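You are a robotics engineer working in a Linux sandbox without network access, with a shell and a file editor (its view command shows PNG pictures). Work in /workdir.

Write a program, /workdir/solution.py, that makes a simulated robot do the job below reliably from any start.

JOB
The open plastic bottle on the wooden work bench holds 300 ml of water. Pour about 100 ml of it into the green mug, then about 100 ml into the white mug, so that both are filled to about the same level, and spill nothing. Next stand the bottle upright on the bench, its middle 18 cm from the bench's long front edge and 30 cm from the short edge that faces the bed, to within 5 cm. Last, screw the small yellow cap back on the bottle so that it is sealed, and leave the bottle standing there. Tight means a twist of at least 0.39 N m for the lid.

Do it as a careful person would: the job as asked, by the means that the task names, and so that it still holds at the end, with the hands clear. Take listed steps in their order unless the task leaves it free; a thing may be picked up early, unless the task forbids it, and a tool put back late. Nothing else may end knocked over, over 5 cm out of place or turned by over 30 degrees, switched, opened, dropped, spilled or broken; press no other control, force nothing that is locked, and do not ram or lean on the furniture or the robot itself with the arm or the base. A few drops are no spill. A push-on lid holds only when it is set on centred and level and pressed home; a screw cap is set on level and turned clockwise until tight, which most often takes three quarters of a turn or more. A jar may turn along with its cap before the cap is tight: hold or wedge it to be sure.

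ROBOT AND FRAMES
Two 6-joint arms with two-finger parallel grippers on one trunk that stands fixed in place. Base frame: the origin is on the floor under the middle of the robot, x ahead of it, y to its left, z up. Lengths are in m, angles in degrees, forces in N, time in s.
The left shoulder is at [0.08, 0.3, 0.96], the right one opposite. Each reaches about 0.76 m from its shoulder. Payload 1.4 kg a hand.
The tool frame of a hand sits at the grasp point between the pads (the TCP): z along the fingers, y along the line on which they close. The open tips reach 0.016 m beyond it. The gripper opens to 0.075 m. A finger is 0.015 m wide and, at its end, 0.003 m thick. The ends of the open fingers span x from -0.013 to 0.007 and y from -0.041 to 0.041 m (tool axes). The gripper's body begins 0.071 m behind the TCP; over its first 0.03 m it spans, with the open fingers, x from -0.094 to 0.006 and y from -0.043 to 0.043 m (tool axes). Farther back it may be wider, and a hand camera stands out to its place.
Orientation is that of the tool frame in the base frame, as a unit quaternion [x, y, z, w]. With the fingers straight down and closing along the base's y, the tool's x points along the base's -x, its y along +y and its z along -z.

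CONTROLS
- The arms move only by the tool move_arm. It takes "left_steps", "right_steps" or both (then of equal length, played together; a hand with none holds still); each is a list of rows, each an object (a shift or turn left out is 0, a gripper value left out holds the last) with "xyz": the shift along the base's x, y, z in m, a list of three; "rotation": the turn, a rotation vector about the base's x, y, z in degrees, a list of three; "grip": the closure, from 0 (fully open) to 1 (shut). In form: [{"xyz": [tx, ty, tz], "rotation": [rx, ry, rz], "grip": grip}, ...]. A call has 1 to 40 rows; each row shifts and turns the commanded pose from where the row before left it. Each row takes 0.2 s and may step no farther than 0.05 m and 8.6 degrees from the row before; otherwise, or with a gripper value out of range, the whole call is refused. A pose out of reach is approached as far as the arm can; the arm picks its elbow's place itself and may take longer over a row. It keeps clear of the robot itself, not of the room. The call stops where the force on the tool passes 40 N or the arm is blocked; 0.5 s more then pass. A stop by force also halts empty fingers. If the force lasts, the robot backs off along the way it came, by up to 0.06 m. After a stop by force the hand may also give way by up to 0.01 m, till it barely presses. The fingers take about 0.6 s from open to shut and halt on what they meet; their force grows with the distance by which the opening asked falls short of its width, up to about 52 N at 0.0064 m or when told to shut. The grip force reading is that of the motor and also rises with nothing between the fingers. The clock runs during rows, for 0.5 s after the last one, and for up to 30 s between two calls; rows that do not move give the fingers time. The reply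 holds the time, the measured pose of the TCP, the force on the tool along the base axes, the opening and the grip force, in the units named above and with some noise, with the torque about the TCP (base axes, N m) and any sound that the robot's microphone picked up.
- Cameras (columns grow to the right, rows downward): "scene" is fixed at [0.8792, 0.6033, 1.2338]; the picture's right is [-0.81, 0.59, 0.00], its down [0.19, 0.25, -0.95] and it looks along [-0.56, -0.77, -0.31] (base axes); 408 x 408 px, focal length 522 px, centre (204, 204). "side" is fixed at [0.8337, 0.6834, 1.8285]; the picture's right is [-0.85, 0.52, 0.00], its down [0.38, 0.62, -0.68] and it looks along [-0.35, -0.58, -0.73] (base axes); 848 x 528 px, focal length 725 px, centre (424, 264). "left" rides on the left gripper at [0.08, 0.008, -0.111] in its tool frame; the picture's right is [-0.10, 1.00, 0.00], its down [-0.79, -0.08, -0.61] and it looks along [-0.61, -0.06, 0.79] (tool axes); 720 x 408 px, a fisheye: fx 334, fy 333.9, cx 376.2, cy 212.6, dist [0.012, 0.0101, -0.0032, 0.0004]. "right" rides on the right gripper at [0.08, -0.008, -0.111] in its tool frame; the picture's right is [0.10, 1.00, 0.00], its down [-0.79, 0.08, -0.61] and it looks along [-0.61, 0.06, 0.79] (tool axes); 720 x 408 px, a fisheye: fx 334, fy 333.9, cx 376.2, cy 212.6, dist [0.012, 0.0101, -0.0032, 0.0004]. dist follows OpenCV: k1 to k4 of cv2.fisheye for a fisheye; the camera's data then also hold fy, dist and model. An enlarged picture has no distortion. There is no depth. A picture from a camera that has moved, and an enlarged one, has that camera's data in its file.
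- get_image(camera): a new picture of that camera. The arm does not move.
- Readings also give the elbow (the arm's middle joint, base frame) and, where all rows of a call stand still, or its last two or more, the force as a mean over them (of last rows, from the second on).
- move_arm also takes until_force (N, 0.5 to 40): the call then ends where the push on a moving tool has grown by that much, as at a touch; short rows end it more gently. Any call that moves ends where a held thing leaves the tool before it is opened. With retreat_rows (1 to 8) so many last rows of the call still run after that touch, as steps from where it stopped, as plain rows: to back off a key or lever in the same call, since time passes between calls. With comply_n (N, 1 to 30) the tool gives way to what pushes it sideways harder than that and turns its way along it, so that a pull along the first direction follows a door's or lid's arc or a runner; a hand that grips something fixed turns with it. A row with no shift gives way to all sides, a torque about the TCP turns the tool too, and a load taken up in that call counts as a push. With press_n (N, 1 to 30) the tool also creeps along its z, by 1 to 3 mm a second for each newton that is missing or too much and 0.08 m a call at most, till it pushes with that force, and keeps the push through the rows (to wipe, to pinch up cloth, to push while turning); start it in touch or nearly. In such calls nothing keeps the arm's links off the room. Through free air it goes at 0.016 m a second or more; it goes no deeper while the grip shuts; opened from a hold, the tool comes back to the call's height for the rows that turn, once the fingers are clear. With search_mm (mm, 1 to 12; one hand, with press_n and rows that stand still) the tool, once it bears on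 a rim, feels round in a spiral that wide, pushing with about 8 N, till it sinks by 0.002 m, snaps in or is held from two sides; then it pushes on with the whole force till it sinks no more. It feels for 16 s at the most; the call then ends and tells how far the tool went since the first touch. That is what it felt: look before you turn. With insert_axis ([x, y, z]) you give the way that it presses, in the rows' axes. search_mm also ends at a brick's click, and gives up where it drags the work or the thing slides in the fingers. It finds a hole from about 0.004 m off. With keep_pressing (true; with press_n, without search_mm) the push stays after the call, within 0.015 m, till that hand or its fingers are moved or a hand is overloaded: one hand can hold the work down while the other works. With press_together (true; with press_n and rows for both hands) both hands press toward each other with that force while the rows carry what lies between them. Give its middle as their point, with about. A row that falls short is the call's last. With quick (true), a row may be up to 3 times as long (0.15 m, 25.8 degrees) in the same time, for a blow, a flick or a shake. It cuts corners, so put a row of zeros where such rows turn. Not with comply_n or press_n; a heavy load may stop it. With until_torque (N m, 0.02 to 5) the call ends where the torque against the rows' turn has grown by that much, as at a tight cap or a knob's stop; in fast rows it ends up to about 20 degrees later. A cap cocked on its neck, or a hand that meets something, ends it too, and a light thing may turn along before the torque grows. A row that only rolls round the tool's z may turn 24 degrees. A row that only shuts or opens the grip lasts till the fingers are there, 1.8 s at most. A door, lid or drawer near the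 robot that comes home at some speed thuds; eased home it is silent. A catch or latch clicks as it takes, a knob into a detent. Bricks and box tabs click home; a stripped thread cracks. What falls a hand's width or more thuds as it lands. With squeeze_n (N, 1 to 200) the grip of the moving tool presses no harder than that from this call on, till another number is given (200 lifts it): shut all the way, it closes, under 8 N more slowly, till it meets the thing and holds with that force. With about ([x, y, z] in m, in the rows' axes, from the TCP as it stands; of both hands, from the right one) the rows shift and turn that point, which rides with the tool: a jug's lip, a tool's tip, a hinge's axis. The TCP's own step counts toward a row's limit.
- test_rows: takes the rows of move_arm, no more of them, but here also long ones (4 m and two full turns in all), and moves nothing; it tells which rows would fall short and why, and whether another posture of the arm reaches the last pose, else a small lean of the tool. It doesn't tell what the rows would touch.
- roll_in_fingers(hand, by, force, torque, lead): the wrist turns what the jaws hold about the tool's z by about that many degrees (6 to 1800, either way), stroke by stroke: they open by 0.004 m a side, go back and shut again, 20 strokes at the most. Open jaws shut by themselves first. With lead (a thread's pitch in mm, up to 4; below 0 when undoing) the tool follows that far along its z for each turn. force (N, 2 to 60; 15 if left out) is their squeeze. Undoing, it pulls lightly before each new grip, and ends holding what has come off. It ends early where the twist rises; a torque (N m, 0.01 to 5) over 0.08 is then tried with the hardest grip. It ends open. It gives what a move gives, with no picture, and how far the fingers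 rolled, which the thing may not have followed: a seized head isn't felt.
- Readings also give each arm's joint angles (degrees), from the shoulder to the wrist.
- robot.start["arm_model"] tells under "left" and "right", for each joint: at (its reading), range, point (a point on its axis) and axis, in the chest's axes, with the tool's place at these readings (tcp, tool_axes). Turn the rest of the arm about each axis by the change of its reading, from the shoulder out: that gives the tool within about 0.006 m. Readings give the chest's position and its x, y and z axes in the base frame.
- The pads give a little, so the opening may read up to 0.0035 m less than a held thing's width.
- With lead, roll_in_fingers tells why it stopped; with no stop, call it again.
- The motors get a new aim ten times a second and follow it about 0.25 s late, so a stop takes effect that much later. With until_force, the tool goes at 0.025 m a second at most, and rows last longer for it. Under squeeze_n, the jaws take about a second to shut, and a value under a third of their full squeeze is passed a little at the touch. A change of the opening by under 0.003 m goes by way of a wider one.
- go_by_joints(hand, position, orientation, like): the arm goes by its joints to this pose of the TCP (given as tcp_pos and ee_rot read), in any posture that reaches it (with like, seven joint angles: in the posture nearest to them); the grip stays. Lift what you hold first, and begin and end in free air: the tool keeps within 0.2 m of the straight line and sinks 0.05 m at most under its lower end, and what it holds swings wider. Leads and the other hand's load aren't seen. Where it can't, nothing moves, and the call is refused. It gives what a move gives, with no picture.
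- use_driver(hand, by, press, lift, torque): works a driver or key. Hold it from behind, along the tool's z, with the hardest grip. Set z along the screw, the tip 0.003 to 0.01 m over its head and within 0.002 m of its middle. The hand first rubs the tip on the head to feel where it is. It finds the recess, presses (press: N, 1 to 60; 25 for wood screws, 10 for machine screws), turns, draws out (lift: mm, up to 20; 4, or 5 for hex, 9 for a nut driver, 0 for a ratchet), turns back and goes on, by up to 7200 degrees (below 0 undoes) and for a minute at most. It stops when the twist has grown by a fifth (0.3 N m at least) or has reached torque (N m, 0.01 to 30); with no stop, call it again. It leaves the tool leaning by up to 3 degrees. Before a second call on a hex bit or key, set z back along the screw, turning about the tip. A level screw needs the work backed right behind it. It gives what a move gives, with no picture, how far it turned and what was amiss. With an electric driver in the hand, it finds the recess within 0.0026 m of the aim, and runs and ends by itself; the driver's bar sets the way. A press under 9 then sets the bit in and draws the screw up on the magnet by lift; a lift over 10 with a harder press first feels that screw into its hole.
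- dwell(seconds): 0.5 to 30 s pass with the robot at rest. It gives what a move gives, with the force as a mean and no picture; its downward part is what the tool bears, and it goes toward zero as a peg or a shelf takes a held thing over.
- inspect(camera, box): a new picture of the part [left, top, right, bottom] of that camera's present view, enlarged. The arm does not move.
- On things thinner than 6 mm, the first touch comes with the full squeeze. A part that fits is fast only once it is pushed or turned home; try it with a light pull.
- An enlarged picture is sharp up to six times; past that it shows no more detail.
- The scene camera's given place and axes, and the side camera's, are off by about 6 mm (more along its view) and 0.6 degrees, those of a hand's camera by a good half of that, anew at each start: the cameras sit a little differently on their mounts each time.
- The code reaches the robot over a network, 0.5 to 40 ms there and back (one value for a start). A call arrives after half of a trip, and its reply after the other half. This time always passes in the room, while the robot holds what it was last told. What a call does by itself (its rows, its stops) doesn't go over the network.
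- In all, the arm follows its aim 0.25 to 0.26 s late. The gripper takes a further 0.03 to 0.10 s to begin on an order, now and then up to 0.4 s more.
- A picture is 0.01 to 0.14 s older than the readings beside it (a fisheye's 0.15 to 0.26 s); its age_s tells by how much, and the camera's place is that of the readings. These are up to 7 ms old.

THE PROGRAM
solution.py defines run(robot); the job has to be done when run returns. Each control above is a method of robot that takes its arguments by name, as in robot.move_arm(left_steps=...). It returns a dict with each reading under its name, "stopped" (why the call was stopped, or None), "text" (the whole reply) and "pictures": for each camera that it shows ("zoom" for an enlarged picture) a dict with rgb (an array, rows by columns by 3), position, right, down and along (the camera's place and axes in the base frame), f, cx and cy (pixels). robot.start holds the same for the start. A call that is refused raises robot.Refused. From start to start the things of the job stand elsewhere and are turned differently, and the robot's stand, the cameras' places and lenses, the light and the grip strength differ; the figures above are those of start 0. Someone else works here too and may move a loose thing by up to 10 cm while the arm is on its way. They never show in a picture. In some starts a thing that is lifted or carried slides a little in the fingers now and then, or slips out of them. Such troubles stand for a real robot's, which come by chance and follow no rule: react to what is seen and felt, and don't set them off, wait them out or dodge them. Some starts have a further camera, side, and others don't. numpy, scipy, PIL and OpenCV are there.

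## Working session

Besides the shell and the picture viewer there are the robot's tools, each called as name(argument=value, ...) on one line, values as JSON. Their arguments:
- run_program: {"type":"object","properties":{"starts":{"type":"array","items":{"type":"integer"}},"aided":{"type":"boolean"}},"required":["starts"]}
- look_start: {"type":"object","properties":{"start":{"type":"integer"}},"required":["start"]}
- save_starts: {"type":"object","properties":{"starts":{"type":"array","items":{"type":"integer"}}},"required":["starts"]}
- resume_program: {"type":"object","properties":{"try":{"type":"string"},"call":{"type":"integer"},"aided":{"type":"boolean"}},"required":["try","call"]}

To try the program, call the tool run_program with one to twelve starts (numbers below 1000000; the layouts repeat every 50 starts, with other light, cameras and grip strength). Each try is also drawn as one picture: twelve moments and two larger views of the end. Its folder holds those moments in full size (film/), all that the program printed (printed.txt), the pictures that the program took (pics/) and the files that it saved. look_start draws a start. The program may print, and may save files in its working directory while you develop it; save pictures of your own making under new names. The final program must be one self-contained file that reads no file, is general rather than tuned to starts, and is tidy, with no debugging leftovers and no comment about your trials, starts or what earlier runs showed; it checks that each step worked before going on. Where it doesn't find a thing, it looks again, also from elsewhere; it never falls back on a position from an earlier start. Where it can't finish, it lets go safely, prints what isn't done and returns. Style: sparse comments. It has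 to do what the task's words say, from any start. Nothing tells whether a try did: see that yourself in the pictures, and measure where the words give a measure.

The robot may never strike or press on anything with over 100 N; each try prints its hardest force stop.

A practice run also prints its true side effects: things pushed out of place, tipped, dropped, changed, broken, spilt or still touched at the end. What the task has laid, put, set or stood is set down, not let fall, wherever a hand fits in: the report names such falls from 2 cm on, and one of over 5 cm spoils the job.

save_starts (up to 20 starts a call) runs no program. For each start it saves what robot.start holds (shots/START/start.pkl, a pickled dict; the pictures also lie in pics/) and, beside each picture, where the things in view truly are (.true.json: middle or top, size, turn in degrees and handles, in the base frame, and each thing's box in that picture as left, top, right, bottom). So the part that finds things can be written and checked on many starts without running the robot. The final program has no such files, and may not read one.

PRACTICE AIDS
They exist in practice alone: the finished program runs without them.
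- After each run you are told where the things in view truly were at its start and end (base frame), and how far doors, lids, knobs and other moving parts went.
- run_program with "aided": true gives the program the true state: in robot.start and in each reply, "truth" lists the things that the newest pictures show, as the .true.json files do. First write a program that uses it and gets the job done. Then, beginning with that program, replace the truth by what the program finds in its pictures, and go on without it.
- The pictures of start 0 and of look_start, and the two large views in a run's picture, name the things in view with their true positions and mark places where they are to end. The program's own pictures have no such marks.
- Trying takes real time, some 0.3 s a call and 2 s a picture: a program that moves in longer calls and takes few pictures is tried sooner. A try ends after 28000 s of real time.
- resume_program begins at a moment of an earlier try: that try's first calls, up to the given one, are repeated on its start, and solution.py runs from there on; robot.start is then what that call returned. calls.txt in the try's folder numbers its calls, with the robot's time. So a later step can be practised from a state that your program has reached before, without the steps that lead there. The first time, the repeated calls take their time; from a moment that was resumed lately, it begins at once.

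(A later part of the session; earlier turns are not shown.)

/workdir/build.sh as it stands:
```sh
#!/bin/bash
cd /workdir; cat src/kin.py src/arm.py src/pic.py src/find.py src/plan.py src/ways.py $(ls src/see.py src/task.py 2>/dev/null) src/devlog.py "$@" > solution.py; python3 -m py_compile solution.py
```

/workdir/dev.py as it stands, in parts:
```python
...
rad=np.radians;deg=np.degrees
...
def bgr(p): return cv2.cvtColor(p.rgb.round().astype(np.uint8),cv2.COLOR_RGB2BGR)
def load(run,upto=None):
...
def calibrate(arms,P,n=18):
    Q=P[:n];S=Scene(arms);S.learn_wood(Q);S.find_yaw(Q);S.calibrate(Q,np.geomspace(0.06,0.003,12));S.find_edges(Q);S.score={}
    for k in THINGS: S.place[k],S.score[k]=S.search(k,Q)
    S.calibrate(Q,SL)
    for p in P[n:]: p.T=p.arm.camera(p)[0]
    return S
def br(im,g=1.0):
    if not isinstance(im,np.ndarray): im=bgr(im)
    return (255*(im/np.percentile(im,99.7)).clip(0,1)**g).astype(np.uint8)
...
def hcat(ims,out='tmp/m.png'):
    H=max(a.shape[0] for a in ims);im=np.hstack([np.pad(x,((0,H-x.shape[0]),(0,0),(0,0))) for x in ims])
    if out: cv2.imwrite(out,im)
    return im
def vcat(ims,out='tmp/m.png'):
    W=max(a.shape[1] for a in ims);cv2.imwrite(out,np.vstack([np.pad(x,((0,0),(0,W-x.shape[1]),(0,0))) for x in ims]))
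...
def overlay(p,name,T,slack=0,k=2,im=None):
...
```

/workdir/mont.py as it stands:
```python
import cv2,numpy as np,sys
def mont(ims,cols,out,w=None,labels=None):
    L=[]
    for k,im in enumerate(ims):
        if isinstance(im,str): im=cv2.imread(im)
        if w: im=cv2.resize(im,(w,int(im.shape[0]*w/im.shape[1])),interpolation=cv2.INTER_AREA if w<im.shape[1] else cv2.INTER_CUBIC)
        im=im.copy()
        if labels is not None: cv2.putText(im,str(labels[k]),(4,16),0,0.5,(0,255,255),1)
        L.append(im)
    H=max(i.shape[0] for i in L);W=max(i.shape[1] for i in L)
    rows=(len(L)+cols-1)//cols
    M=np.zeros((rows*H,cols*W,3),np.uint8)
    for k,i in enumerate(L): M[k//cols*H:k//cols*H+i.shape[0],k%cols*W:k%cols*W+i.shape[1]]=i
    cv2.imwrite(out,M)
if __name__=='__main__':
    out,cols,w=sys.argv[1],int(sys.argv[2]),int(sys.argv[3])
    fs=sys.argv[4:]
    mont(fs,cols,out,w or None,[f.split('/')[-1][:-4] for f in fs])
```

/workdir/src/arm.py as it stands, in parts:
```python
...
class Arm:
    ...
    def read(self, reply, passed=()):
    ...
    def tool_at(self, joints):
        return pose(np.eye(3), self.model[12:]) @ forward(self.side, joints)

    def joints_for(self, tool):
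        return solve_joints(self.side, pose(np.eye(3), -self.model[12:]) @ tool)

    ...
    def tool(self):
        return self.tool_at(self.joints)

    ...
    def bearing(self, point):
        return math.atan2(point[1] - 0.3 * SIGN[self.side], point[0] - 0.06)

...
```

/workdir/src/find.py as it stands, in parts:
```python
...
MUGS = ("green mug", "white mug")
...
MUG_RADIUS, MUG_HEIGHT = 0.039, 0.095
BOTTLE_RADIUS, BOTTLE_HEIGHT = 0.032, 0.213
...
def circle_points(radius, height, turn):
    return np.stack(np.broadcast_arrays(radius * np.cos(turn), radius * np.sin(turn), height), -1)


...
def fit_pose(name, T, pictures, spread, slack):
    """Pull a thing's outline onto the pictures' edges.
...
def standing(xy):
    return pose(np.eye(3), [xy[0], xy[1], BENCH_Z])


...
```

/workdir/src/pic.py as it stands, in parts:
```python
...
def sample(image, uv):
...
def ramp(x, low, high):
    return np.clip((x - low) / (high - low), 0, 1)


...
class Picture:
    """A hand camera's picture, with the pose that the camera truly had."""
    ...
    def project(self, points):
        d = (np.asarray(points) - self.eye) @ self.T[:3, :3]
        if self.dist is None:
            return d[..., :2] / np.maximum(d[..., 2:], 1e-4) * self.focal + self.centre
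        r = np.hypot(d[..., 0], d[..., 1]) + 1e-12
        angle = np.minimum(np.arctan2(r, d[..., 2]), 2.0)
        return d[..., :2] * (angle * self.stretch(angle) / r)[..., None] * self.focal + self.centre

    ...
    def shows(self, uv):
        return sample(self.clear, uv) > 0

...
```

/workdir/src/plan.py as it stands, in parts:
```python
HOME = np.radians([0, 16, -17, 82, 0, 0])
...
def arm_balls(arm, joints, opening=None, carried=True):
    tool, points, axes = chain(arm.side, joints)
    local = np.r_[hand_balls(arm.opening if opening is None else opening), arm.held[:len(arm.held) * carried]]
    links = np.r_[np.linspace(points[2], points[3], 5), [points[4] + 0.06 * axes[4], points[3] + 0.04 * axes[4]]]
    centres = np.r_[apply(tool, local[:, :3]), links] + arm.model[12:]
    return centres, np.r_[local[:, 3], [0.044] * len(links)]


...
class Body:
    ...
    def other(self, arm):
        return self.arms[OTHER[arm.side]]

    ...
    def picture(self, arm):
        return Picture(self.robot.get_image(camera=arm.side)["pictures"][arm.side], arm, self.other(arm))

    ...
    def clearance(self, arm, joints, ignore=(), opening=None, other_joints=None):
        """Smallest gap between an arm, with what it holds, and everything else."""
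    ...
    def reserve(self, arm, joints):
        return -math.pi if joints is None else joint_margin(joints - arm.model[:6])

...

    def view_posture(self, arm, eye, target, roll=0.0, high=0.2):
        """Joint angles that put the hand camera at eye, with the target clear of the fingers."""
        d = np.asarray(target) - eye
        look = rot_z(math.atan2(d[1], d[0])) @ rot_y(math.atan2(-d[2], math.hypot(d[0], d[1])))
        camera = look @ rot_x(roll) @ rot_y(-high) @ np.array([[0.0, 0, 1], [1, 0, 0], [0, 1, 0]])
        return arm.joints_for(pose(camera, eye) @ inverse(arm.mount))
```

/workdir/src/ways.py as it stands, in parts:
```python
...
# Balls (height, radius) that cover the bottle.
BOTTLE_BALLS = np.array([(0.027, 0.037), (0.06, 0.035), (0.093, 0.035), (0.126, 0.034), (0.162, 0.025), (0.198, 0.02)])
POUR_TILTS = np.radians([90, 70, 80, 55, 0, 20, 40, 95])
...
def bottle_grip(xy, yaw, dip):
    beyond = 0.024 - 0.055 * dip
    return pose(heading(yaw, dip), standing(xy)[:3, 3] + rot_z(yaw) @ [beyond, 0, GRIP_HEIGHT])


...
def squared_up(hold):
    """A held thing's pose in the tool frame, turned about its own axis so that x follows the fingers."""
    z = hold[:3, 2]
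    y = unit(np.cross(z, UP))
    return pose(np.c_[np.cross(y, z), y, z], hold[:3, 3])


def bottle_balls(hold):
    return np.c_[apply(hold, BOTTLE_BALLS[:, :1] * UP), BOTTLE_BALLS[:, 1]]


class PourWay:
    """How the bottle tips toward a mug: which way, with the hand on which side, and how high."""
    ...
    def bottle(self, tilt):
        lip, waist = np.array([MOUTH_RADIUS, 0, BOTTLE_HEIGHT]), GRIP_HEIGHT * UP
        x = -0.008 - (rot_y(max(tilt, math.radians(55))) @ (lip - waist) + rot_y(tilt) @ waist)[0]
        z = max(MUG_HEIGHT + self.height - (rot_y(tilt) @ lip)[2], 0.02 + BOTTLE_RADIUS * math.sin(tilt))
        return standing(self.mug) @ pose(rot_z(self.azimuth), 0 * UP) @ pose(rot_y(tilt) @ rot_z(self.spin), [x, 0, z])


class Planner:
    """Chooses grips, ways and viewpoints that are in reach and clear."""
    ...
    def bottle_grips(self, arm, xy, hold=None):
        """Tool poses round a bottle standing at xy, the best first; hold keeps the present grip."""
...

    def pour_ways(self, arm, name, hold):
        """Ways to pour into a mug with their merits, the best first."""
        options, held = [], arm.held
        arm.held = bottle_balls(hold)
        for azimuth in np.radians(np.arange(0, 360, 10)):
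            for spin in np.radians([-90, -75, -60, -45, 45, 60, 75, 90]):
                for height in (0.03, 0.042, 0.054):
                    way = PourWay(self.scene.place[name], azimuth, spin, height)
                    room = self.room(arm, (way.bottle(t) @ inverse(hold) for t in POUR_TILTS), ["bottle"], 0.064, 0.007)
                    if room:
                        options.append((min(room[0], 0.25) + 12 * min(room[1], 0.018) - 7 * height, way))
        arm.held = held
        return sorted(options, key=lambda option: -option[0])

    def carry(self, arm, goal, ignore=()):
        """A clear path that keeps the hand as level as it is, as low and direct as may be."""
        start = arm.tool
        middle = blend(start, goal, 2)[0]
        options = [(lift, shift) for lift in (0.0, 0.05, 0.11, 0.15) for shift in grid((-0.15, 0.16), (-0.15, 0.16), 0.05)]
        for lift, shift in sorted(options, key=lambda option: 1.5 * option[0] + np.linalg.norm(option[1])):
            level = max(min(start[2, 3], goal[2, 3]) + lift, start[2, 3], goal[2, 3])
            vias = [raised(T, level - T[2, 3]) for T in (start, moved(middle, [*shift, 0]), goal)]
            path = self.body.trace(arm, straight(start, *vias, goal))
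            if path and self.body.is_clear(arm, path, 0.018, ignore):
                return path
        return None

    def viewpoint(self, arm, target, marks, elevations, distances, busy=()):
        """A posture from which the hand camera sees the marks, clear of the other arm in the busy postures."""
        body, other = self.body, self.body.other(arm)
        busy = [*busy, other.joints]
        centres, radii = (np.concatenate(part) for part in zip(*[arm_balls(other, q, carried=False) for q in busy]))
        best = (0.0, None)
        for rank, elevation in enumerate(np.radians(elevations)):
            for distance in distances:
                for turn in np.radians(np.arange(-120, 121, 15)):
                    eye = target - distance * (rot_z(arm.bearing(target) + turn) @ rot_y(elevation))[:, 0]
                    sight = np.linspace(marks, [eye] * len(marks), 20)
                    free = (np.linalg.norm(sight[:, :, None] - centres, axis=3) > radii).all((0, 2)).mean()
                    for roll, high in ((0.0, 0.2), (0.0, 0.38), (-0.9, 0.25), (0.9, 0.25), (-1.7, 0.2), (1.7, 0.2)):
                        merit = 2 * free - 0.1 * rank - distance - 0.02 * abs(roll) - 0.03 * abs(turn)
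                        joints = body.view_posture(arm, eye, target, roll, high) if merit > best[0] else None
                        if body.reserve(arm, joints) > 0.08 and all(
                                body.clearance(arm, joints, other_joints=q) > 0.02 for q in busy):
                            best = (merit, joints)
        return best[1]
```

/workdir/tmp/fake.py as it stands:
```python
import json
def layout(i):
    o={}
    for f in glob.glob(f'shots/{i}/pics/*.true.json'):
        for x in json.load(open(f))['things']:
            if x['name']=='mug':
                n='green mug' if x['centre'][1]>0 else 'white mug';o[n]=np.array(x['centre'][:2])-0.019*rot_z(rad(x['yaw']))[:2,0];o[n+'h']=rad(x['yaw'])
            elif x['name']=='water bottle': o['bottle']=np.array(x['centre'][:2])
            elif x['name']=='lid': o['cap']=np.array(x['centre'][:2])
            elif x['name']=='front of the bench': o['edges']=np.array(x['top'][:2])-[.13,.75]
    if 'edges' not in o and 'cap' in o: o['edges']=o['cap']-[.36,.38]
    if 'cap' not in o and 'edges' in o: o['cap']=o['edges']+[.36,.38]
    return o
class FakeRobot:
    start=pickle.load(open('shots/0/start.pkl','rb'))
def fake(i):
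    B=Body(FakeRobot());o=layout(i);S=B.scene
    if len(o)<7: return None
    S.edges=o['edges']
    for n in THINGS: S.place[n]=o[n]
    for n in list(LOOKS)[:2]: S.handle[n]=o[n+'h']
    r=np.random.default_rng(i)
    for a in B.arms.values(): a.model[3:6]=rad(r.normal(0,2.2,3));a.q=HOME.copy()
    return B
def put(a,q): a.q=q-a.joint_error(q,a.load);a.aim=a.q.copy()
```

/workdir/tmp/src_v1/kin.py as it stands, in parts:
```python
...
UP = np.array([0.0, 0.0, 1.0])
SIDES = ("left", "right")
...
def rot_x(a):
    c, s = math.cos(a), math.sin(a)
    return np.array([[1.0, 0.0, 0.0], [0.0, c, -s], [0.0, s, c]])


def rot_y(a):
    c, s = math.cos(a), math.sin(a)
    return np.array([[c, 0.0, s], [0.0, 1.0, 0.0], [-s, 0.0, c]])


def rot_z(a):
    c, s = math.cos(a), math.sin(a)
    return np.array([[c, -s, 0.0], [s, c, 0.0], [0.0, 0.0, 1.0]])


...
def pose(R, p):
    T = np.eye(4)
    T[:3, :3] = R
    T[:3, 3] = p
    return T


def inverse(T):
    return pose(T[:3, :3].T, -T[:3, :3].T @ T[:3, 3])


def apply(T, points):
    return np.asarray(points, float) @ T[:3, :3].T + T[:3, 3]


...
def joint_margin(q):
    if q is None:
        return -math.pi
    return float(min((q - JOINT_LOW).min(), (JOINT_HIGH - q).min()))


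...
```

View /workdir/tmp/m.png

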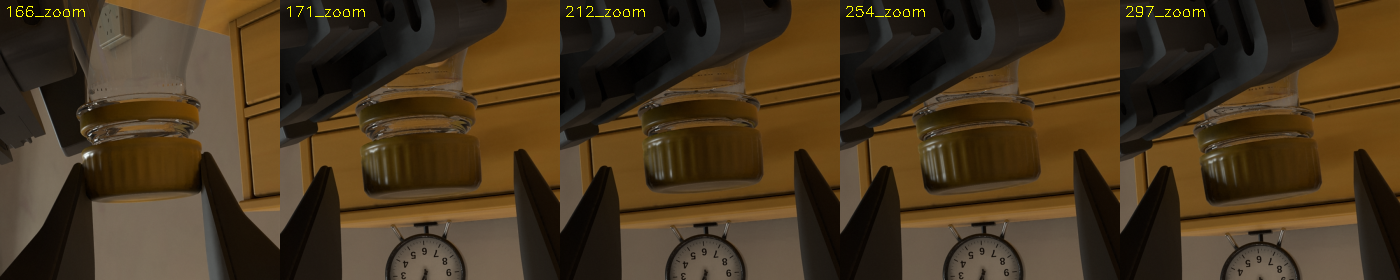

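```bash
cd /workdir
grep -c -i "sound" runs/019_start0/say.txt; python3 - <<'E'
s=open('src/ways.py').read()
s=s.replace("BOTTLE_BALLS = np.array([(0.027, 0.037), (0.06, 0.035), (0.093, 0.035), (0.126, 0.034), (0.162, 0.025), (0.198, 0.02)])",
"BOTTLE_BALLS = np.array([(27, 37), (60, 35), (93, 35), (122, 34), (145, 27), (165, 21), (182, 16), (198, 17)]) / 1000")
s=s.replace("x = -0.008 - (","x = -0.012 - (")
s=s.replace("        z = max(MUG_HEIGHT + self.height - (rot_y(tilt) @ lip)[2], 0.02 + BOTTLE_RADIUS * math.sin(tilt))",
"        height = MUG_HEIGHT + self.height + 0.04 * max(math.cos(tilt), 0)\n        z = max(height - (rot_y(tilt) @ lip)[2], 0.02 + BOTTLE_RADIUS * math.sin(tilt))")
a=s.index("    def pour_ways(");b=s.index("    def carry(")
s=s[:a]+'''    def pour_ways(self, arm, name, hold):
        """Ways to pour into a mug with their merits, the best first."""
        options, held = [], arm.held
        arm.held = bottle_balls(hold)
        for azimuth in np.radians(np.arange(0, 360, 10)):
            for spin in np.radians([-90, -75, -60, -45, 45, 60, 75, 90]):
                way = PourWay(self.scene.place[name], azimuth, spin, 0.014)
                room = self.room(arm, (way.bottle(t) @ inverse(hold) for t in POUR_TILTS), ["bottle"], 0.062, 0.007)
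                if room:
                    options.append((min(room[0], 0.25) + 20 * room[1], way))
        arm.held = held
        return sorted(options, key=lambda option: -option[0])

    def pouring(self, arm, name, hold):
        """The best way to pour into a mug while the other arm looks into it: merit, way and that arm's posture."""
        watcher, mug = self.body.other(arm), standing(self.scene.place[name])
        ways = self.pour_ways(arm, name, hold)
        views = self.views(watcher, apply(mug, 0.08 * UP), (44, 75), (0.17, 0.5)) if ways else []
        best = (0.0, None, None)
        for merit, way in ways[:40]:
            busy = [arm.joints_for(way.bottle(tilt) @ inverse(hold)) for tilt in POUR_TILTS]
            centres, radii = arm_balls(arm, busy[0], 0.062, False)
            bottle = bottle_balls(way.bottle(POUR_TILTS[0]))
            for joints, eye in views:
                local = apply(inverse(mug), eye)
                wall = circle_points(-0.034, 0.024, math.atan2(local[1], local[0]) + np.linspace(-1.1, 1.1, 12))
                at_rim = wall + (local - wall) * (MUG_HEIGHT - 0.024) / (local[2] - 0.024)
                wall = apply(mug, wall[np.hypot(*at_rim.T[:2]) < 0.034])
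                most = merit + 0.3 * (0.5 - np.linalg.norm(local))
                if most + 0.06 * min(len(wall), 8) <= best[0]:
                    continue
                seen = in_sight(eye, wall, np.r_[centres, bottle[:, :3]], np.r_[radii, bottle[:, 3]]).sum()
                total = most + 0.06 * min(seen, 8)
                if seen >= 3 and total > best[0] and in_sight(eye, bottle[-1:, :3], centres, radii + 0.01).all() and all(
                        self.body.clearance(watcher, joints, ["bottle"], other_joints=q) > 0.02 for q in busy):
                    best = (total, way, joints)
                    self.info = (seen, math.degrees(math.atan2(local[2] - .032, math.hypot(*local[:2]) + .035)), merit)  #DEV
        return best

'''+s[b:]
a=s.index("    def viewpoint(")
s=s[:a]+'''    def views(self, arm, target, elevations, distances, count=5000):
        """Some postures in reach that show the target clear of the fingers, each with its camera's place."""
        found = []
        low = [math.radians(elevations[0]), distances[0], -2.2, -math.pi, -0.7, 0.1]
        high = [math.radians(elevations[1]), distances[1], 2.2, math.pi, 0.7, 0.38]
        for elevation, distance, turn, roll, aside, above in np.random.default_rng(0).uniform(low, high, (count, 6)):
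            look = rot_z(arm.bearing(target) + turn) @ rot_y(elevation)
            eye = target - distance * look[:, 0]
            camera = look @ rot_x(roll) @ rot_z(aside) @ rot_y(-above) @ np.array([[0.0, 0, 1], [1, 0, 0], [0, 1, 0]])
            joints = arm.joints_for(pose(camera, eye) @ inverse(arm.mount))
            if self.body.reserve(arm, joints) > 0.08:
                found.append((joints, eye))
        return found


def in_sight(eye, points, centres, radii):
    """Which points the eye sees past some balls."""
    rays = points - eye
    along = ((centres - eye) @ rays.T / (rays ** 2).sum(1)).clip(0, 1)
    return (np.linalg.norm(eye + along[..., None] * rays - centres[:, None], axis=2) > radii[:, None]).all(0)
'''
open('src/ways.py','w').write(s)
s=open('src/plan.py').read()
s=s[:s.index("\n    def view_posture")]
open('src/plan.py','w').write(s)
E
cat > tmp/t16.py <<'E'
exec(open('dev.py').read());exec(open('tmp/fake.py').read())
for i in range(int(sys.argv[1]),50,2):
    B=fake(i)
    if B is None: print(i,'?');continue
    PL=Planner(B);S=B.scene;hold=squared_up(inverse(bottle_grip((0,0),0,rad(16)))@standing((0,0)));out=[];t=time.time()
    for n in MUGS:
        for s in SIDES:
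            m,w,q=PL.pouring(B.arms[s],n,hold)
            out.append(f'{s[0]} {m:.2f} n{PL.info[0]:2d} e{PL.info[1]:.0f}' if w else s[0]+' -'+' '*11)
    print(f'{i:2d}',' | '.join(out),[len(PL.bottle_grips(B.arms[s],S.place['bottle'])) for s in SIDES],round(time.time()-t),flush=True)
E
(python3 tmp/t16.py 0 > tmp/o0 & python3 tmp/t16.py 1 > tmp/o1; wait; sort -n tmp/o0 tmp/o1)
```

```text
0
 0 l 0.98 n12 e61 | r 0.98 n12 e59 | l 0.99 n10 e53 | r 0.98 n12 e59 [21, 20] 3
 1 l 0.92 n12 e55 | r 0.98 n12 e59 | l 0.99 n10 e53 | r 0.70 n 4 e47 [20, 19] 3
 2 l 0.82 n 6 e49 | r 0.98 n12 e59 | l 0.98 n12 e55 | r 0.98 n12 e59 [15, 13] 3
 3 l 0.99 n10 e53 | r 0.98 n12 e59 | l -            | r 0.83 n 6 e48 [26, 26] 2
 4 l 0.99 n10 e53 | r 0.98 n12 e59 | l -            | r 0.80 n10 e54 [26, 20] 2
 5 l 0.98 n12 e61 | r 0.96 n12 e59 | l 0.99 n10 e53 | r 0.97 n 8 e51 [23, 11] 3
 6 l 0.97 n10 e53 | r -            | l -            | r 0.97 n12 e57 [24, 21] 1
 7 l 0.97 n12 e55 | r 0.99 n12 e61 | l 0.99 n10 e53 | r 0.97 n 8 e51 [20, 21] 3
 8 l 0.81 n10 e52 | r 0.98 n12 e59 | l -            | r 0.78 n 8 e52 [22, 20] 2
 9 l 0.99 n10 e53 | r 0.98 n 8 e50 | l -            | r 0.98 n12 e59 [19, 23] 2
10 l 0.80 n12 e56 | r 0.96 n12 e59 | l -            | r 0.96 n12 e59 [19, 25] 2
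11 l 0.99 n10 e53 | r 0.98 n12 e65 | l 0.99 n10 e53 | r 0.90 n12 e55 [22, 24] 3
12 l 0.99 n10 e53 | r -            | l 0.99 n10 e53 | r 0.96 n12 e59 [26, 19] 2
13 l 0.99 n10 e53 | r 0.98 n12 e59 | l 0.98 n12 e56 | r 0.98 n12 e59 [12, 12] 3
14 l 0.98 n10 e51 | r 0.98 n12 e65 | l -            | r 0.98 n12 e59 [14, 15] 2
15 l 0.99 n10 e53 | r 0.98 n 8 e50 | l 0.95 n 8 e51 | r 0.98 n12 e59 [16, 16] 3
16 l 0.97 n12 e56 | r 0.98 n12 e59 | l 0.99 n10 e53 | r 0.86 n12 e55 [23, 24] 3
17 l 0.99 n10 e53 | r 0.98 n12 e59 | l -            | r 0.98 n12 e59 [18, 22] 2
18 l 0.99 n10 e53 | r -            | l 0.98 n12 e61 | r 0.69 n 4 e48 [19, 22] 2
19 l 0.95 n 8 e52 | r -            | l 0.98 n 8 e50 | r 0.98 n12 e59 [24, 24] 2
20 l 0.99 n10 e53 | r 0.98 n12 e65 | l 0.84 n10 e53 | r 0.98 n12 e59 [16, 16] 3
21 l 0.99 n10 e53 | r -            | l -            | r 0.98 n12 e59 [24, 25] 1
22 l 0.98 n12 e61 | r 0.98 n12 e59 | l 0.99 n10 e53 | r 0.98 n12 e59 [21, 20] 3
23 l 0.80 n 6 e49 | r 0.98 n12 e59 | l -            | r 0.96 n 8 e52 [24, 20] 2
24 l 0.99 n10 e53 | r 0.89 n 8 e50 | l 0.99 n10 e53 | r 0.97 n12 e59 [20, 21] 3
25 l 0.96 n10 e53 | r -            | l 0.98 n 8 e50 | r 0.98 n12 e59 [23, 16] 2
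26 l 0.59 n 4 e47 | r 0.98 n12 e59 | l 0.99 n10 e53 | r 0.95 n 8 e50 [17, 17] 3
27 l -            | r 0.98 n12 e59 | l -            | r 0.96 n12 e59 [26, 23] 2
28 l 0.96 n10 e54 | r -            | l 0.99 n10 e53 | r 0.93 n 8 e52 [24, 24] 2
29 l 0.99 n10 e53 | r 0.98 n12 e59 | l -            | r 0.96 n12 e59 [14, 22] 3
30 l 0.99 n10 e53 | r 0.98 n12 e59 | l 0.98 n12 e54 | r 0.67 n 4 e47 [12, 18] 3
31 l 0.99 n10 e53 | r 0.98 n12 e59 | l -            | r 0.98 n12 e59 [26, 19] 2
32 l 0.92 n10 e51 | r 0.98 n 8 e50 | l 0.98 n12 e54 | r 0.98 n12 e59 [20, 16] 3
33 l 0.91 n12 e56 | r 0.98 n12 e59 | l 0.99 n10 e53 | r 0.82 n12 e55 [17, 23] 3
34 l 0.96 n12 e61 | r 0.98 n12 e59 | l 0.99 n10 e52 | r 0.98 n12 e59 [22, 22] 3
35 l 0.95 n 8 e52 | r -            | l 0.97 n10 e53 | r 0.98 n12 e59 [21, 18] 2
36 l 0.96 n10 e53 | r 0.98 n12 e59 | l -            | r 0.98 n12 e59 [26, 22] 2
37 l 0.93 n10 e51 | r 0.98 n 8 e50 | l -            | r 0.98 n12 e59 [21, 17] 2
38 l 0.99 n10 e53 | r 0.86 n12 e59 | l 0.98 n 8 e50 | r 0.98 n12 e59 [22, 20] 3
39 l 0.99 n10 e53 | r -            | l 0.98 n12 e61 | r 0.98 n12 e59 [20, 15] 3
40 l 0.99 n10 e53 | r 0.98 n12 e59 | l 0.97 n10 e53 | r 0.96 n12 e59 [26, 24] 2
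41 l 0.98 n12 e56 | r 0.98 n12 e59 | l 0.99 n10 e53 | r 0.96 n12 e59 [18, 20] 3
42 l 0.99 n10 e53 | r 0.98 n12 e59 | l -            | r 0.94 n10 e57 [14, 18] 3
43 l 0.82 n 6 e48 | r 0.98 n12 e59 | l 0.99 n10 e53 | r 0.96 n12 e59 [23, 12] 3
44 l 0.99 n10 e53 | r -            | l -            | r 0.96 n 8 e52 [22, 25] 1
45 l 0.98 n12 e56 | r 0.98 n12 e59 | l 0.99 n10 e53 | r -            [20, 18] 3
46 l 0.99 n10 e53 | r 0.99 n12 e61 | l 0.96 n10 e52 | r 0.98 n12 e59 [17, 22] 2
47 l 0.99 n10 e53 | r -            | l 0.99 n10 e52 | r 0.98 n12 e59 [23, 26] 2
48 l 0.93 n10 e55 | r -            | l 0.99 n10 e52 | r 0.98 n12 e59 [20, 26] 2
49 l 0.99 n10 e53 | r 0.98 n12 e59 | l -            | r 0.98 n12 e59 [26, 20] 2
```

```bash
cd /workdir; cat > tmp/t17.py <<'E'
exec(open('dev.py').read())
arms,P,truth,L=load('runs/009_start10');S=calibrate(arms,P)
Z=[p for p in P[18:] if p.dist is None and p.arm.side=='left'];print(len(Z))
T=standing(S.place['green mug']);ims=[];raw=[]
for p in [Z[i] for i in (12,16,17,18,19,20,22,24)]:
    T,f,s=fit_pose('green mug',T,[p],np.array([.003,.003,.001,.005,.005,.003]),0.005);print(T[:3,3]*1000,f,s)
    e=apply(inverse(T),p.eye);az=math.atan2(e[1],e[0])
    X=circle_points(-0.0345,np.arange(0.1,0,-0.0004)[:,None],az+np.linspace(-1.1,1.1,170))
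    ims.append((sample(bgr(p),p.project(apply(T,X)))*2.2).clip(0,255).astype(np.uint8));raw.append(cv2.resize(overlay(p,'green mug',T,k=1),(340,340)))
vcat([hcat(raw[::2],None),hcat(ims,None)])
E
python3 tmp/t17.py
```

```text
27
[479.688 234.364 763.741] 0.6875 1.0
[479.603 234.305 764.002] 0.6375 1.0
[479.546 234.28  763.976] 0.725 1.0
[479.447 234.282 764.141] 0.725 1.0
[479.479 234.317 763.953] 0.75 1.0
[479.375 234.295 764.03 ] 0.675 1.0
[479.349 234.177 764.075] 0.7625 1.0
[479.297 234.245 764.062] 0.775 1.0
```

View /workdir/tmp/m.png

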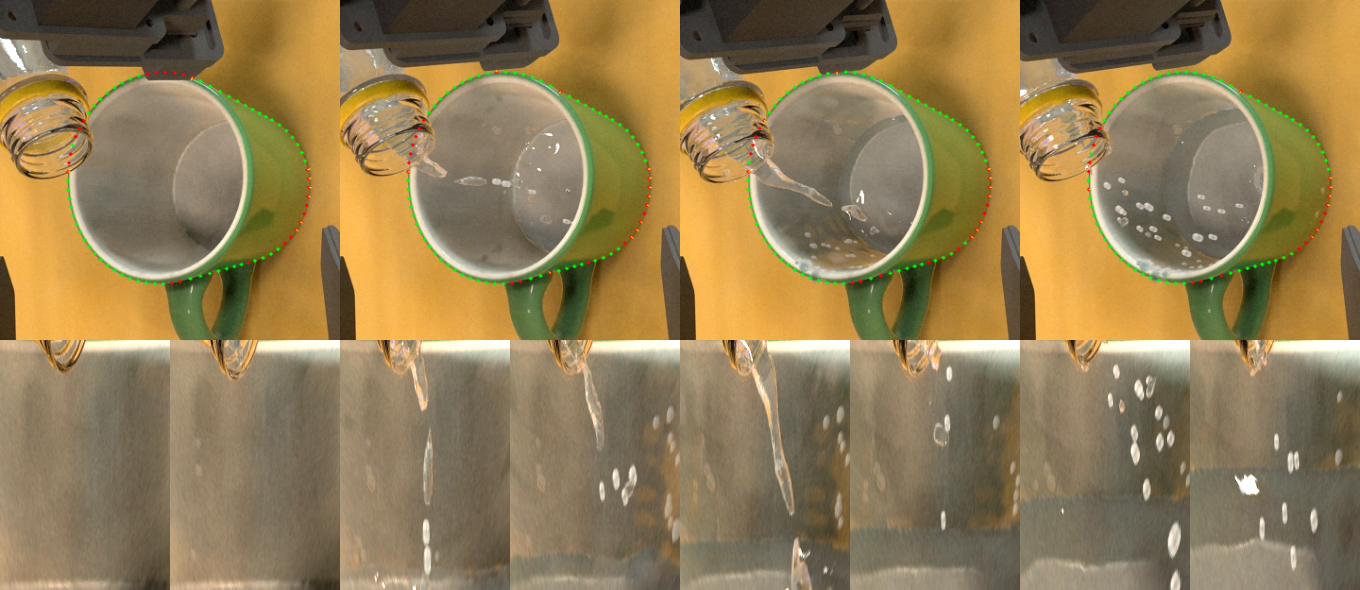

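```bash
cd /workdir; cat > src/see.py <<'E'


WALL_HEIGHTS = np.arange(0.006, 0.07, 0.0004)


def inner_wall(mug, eye, heights, count):
    """Points on a mug's far inner wall, and which of them the eye sees over the near rim."""
    local = apply(inverse(mug), eye)
    turn = math.atan2(-local[1], -local[0]) + np.linspace(-1.1, 1.1, count)
    wall = circle_points(0.0335 + 0.02 * heights, heights, turn)
    at_rim = wall + (local - wall) * (MUG_HEIGHT - wall[..., 2:]) / (local[2] - wall[..., 2:])
    return apply(mug, wall), np.linalg.norm(at_rim[..., :2], axis=-1) < 0.034


def water_steps(mug, picture, bottle):
    wall, seen = inner_wall(mug, picture.eye, WALL_HEIGHTS[:, None], 120)
    uv = picture.project(wall)
    seen &= picture.shows(uv) & in_sight(picture.eye, wall.reshape(-1, 3), bottle[:, :3], bottle[:, 3]).reshape(seen.shape)
    seen = ndimage.minimum_filter(seen, (9, 5))
    steps = ndimage.gaussian_filter(np.log(sample(picture.smooth, uv) + 3), (2.2, 2, 0), order=(1, 0, 0)) * 5.5
    return steps, seen
E
cat > tmp/t17.py <<'E'
exec(open('dev.py').read())
arms,P,truth,L=load('runs/009_start10');S=calibrate(arms,P)
Z=[p for p in P[18:] if p.dist is None and p.arm.side=='left']
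T=standing(S.place['green mug']);ims=[]
for p in Z[13:25]:
    T,f,s=fit_pose('green mug',T,[p],np.array([.003,.003,.001,.005,.005,.003]),0.005)
    st,seen=water_steps(T,p,np.zeros((1,4)))
    pr=np.ma.median(np.ma.array(st,mask=np.repeat(~seen[...,None],3,2)),axis=1).filled(0)
    im=np.full((len(pr)*2,110,3),255,np.uint8)
    for c,col in enumerate([(0,0,255),(0,160,0),(255,0,0)]): cv2.polylines(im,[np.c_[55+pr[:,c]*300,2*np.arange(len(pr))[::-1]].astype(np.int32)],False,col)
    ims.append(np.vstack([im,cv2.resize(((128+st[::-1,:,::-1]*600)*seen[::-1,:,None]).clip(0,255).astype(np.uint8),(110,320))]))
hcat(ims)
E
python3 tmp/t17.py
```

```text
(no output)
```

View /workdir/tmp/m.png

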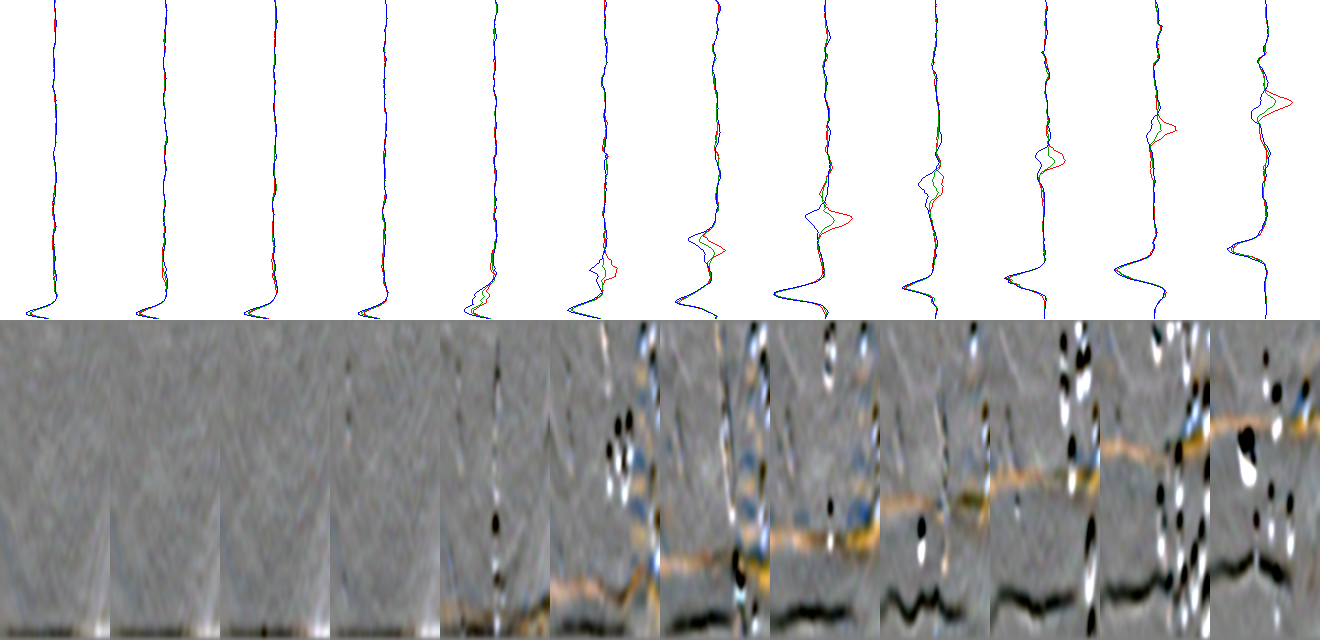

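```bash
cd /workdir
cat > tmp/t18.py <<'E'
exec(open('dev.py').read());exec(open('tmp/fake.py').read())
B=fake(0);a=B.arms['left'];o=B.arms['right'];a.model[:]=0;o.q=rad([-80,-40,0,60,0,0])
p=Picture(a.lens,a,o);p.q=a.q;p.T=a.tool@a.mount;p.depth=0.16;p.clear
p.clear=cv2.erode(p.clear,np.ones((25,25),np.uint8))
X=[]
for i in range(50):
    l=layout(i)
    for n,zs in (('green mug',(0,.09)),('white mug',(0,.09)),('bottle',(0.06,.11,.2)),('cap',(0,))): X+=[[*l[n],.76+z] for z in zs]
X=np.array(X);X=np.r_[X,X*[1,-1,1]];X[:,:2]+=np.random.normal(0,.02,(len(X),2))
def f(q):
    if joint_margin(q)<0.12: return -9
    c,r=arm_balls(a,q,0.075);p.T=a.tool_at(q)@a.mount
    pen=10*max(0,0.2-(c[:,1]-r).min())+10*max(0,1.01-(c[:,2]-r).min())+3*max(0,1.1-p.eye[2])+3*max(0,(c[:,0]+r).max()-.46)
    return p.shows(p.project(X)).mean()-pen-0.01*np.abs(q-HOME).sum()-0.5*np.linalg.norm(X-p.eye,axis=1).mean()
r=np.random.default_rng(1)
for t in range(4):
    q=HOME+r.normal(0,.4,6);v=f(q)
    for k in range(2500):
        n=q+r.normal(0,r.choice([.03,.1,.4]),6);w=f(n)
        if w>v: q,v=n,w
    f(q);print(deg(q).round(),round(v,3),p.shows(p.project(X)).mean(),p.eye,a.tool_at(q)[:3,3])
for i in range(50):
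    l=layout(i);d=np.linalg.norm(l['cap']-[.06,.3]);e=np.linalg.norm(l['cap']-[.06,-.3])
    if d>.68: print(i,l['cap'],round(d,3),round(e,3),end='; ')
E
python3 tmp/t18.py
```

```text
[ 18. -37.  22.  77. -16.   2.] 0.627 0.95375 [0.093 0.306 1.12 ] [0.22  0.303 1.066]
[ -5. -35.   7.  66.  16.  32.] 0.604 0.95625 [0.148 0.377 1.197] [0.28  0.348 1.174]
[ 35.  15. -22.  78. -24.  49.] 0.626 0.97875 [0.273 0.533 1.123] [0.389 0.485 1.068]
[-1. -1. -9. 80. -8. -6.] 0.639 0.91625 [0.232 0.285 1.163] [0.346 0.267 1.088]
8 [0.69 0.03] 0.685 0.711; 9 [0.69 0.03] 0.685 0.711; 10 [0.69 0.03] 0.685 0.711; 21 [0.74 0.08] 0.715 0.779; 29 [0.69 0.03] 0.685 0.711; 30 [0.69 0.03] 0.685 0.711; 44 [0.69 0.03] 0.685 0.711; 
```

```bash
cd /workdir; cat >> tmp/t18.py <<'E'
print()
for q in ([0,16,-17,82,0,0],[0,-10,-3,80,0,0],[0,-20,5,78,0,0],[0,-30,12,78,0,0],[0,-20,5,70,0,0]): print(q,f(rad(q)),p.shows(p.project(X)).mean(),p.eye)
E
sed -i 's/^for t in range(4):/for t in range(0):/' tmp/t18.py; python3 tmp/t18.py | tail -5
cat > src/see.py <<'E'


def in_sight(eye, points, balls):
    """Which points the eye sees past some balls."""
    rays = (points - eye)[..., None, :]
    along = ((rays * (balls[:, :3] - eye)).sum(-1) / (rays ** 2).sum(-1)).clip(0, 1)
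    return (np.linalg.norm(eye + along[..., None] * rays - balls[:, :3], axis=-1) > balls[:, 3]).all(-1)


def inner_wall(mug, eye, heights, count):
    """Points on a mug's far inner wall, and which of them the eye sees over the near rim."""
    local = apply(inverse(mug), eye)
    turn = math.atan2(-local[1], -local[0]) + np.linspace(-1.1, 1.1, count)
    wall = circle_points(0.0335 + 0.02 * heights, heights, turn)
    at_rim = wall + (local - wall) * (MUG_HEIGHT - wall[..., 2:]) / (local[2] - wall[..., 2:])
    return apply(mug, wall), np.linalg.norm(at_rim[..., :2], axis=-1) < 0.034


def reddening(picture, points, seen):
    """How much redder the picture gets from each row of points to the next, as the median of the row."""
    uv = picture.project(points)
    seen = ndimage.minimum_filter(seen & picture.shows(uv), (9, 5))
    redness = np.log(sample(picture.smooth, uv) + 4) @ [1, 0, -1]
    steps = np.ma.array(5.5 * ndimage.gaussian_filter(redness, (2.2, 2), order=(1, 0)), mask=~seen)
    return np.ma.median(steps, axis=1).filled(0) * ramp(seen.sum(1), 8, 30)


def water_level(picture, mug, balls):
    """Height of the waterline in a mug, below which its wall looks bluer; None where none shows."""
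    heights = np.arange(0.011, 0.06, 0.0004)
    wall, seen = inner_wall(mug, picture.eye, heights[:, None], 120)
    steps = ndimage.gaussian_filter1d(reddening(picture, wall, seen & in_sight(picture.eye, wall, balls)), 2)
    picture.steps = steps  #DEV
    if steps.max() < 0.022:
        return None
    peak = (steps - steps.max() / 3).clip(0) * (np.abs(heights - heights[steps.argmax()]) < 0.005)
    return heights @ peak / peak.sum()


def label_height(picture, bottle):
    """Height on the bottle at which the blue lower edge of its label shows, or None."""
    heights = np.arange(0.0, 0.1, 0.0003)
    local = apply(inverse(bottle), picture.eye)
    turn = math.atan2(local[1], local[0]) + np.linspace(-0.9, 0.9, 60)
    steps = -reddening(picture, apply(bottle, circle_points(BOTTLE_RADIUS, heights[:, None], turn)), True)
    picture.steps = steps  #DEV
    return heights[steps.argmax()] if steps.max() > 0.1 else None
E
cat > tmp/t19.py <<'E'
exec(open('dev.py').read())
ims=[]
for run in ('008_start10','009_start10'):
    arms,P,truth,L=load('runs/'+run);S=calibrate(arms,P)
    Z=[p for p in P[18:] if p.dist is None and p.arm.side=='right']
    hold=inverse(Z[0].tool)@standing(S.place['bottle'])
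    for p in Z[:6]:
        T=p.tool@hold;h=label_height(p,T);print(h,p.steps.max(),p.opening)
        e=apply(inverse(T),p.eye);X=circle_points(.032,np.arange(0,.12,.0003)[::-1,None],math.atan2(e[1],e[0])+np.linspace(-.9,.9,110))
        im=br(sample(bgr(p),p.project(apply(T,X))),.7).copy();cv2.polylines(im,[np.c_[55+p.steps*50,399-np.arange(len(p.steps))].astype(np.int32)],False,(0,0,255));ims.append(im)
hcat(ims)
E
python3 tmp/t19.py
```

```text
[0, 16, -17, 82, 0, 0] -9 0.78125 [0.293 0.308 1.131]
[0, -10, -3, 80, 0, 0] 0.6082777993655804 0.9025 [0.195 0.308 1.166]
[0, -20, 5, 78, 0, 0] 0.6067664003457756 0.9125 [0.158 0.308 1.157]
[0, -30, 12, 78, 0, 0] 0.5858703256132626 0.90375 [0.119 0.308 1.147]
[0, -20, 5, 70, 0, 0] 0.49781135976490576 0.79625 [0.183 0.308 1.152]Traceback (most recent call last):
  File "/workdir/tmp/t19.py", line 6, in <module>
    hold=inverse(Z[0].tool)@standing(S.place['bottle'])
                 ~^^^
IndexError: list index out of range
```

View /workdir/tmp/m.png

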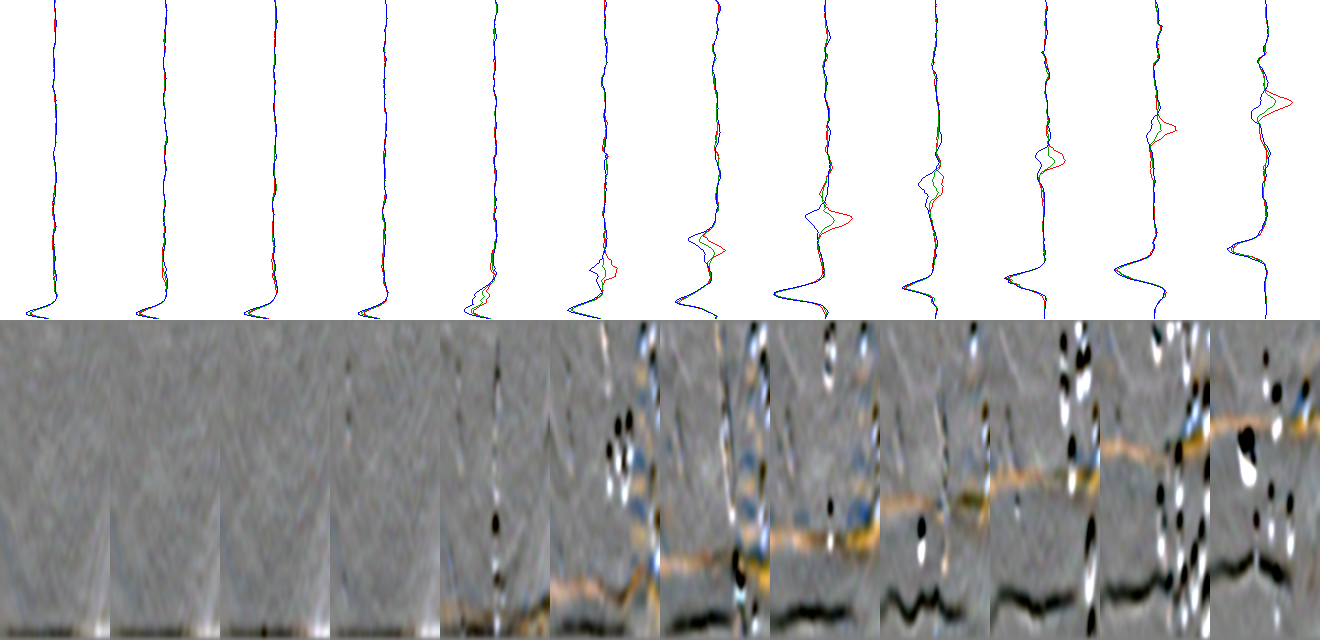

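```bash
cd /workdir; sed -i "s/and p.arm.side=='right'\]/]; Z=[p for p in Z if p.arm is Z[0].arm]/" tmp/t19.py; sed -i "s/^    Z=\[p for p in P\[18:\] if p.dist is None \];/    Z=[p for p in P[18:] if p.dist is None ]\n    if not Z: continue\n   /" tmp/t19.py; sed -i "s/'008_start10'/'007_start10'/" tmp/t19.py; python3 tmp/t19.py
```

```text
0.0642 0.5497145192365835 0.075
0.08099999999999999 0.1705060204945495 0.075
0.0696 0.7170554814030841 0.075
0.0561 0.4167799390321234 0.075
None 0.016430666338081296 0.075
0.0648 0.6919595007779307 0.075
0.06449999999999999 0.7981706415999719 0.0586
0.0957 0.6766036074236477 0.0586
0.0957 0.8037648526681505 0.0586
0.0957 0.7987181656373824 0.0586
0.06449999999999999 0.8717088650514535 0.0584
```

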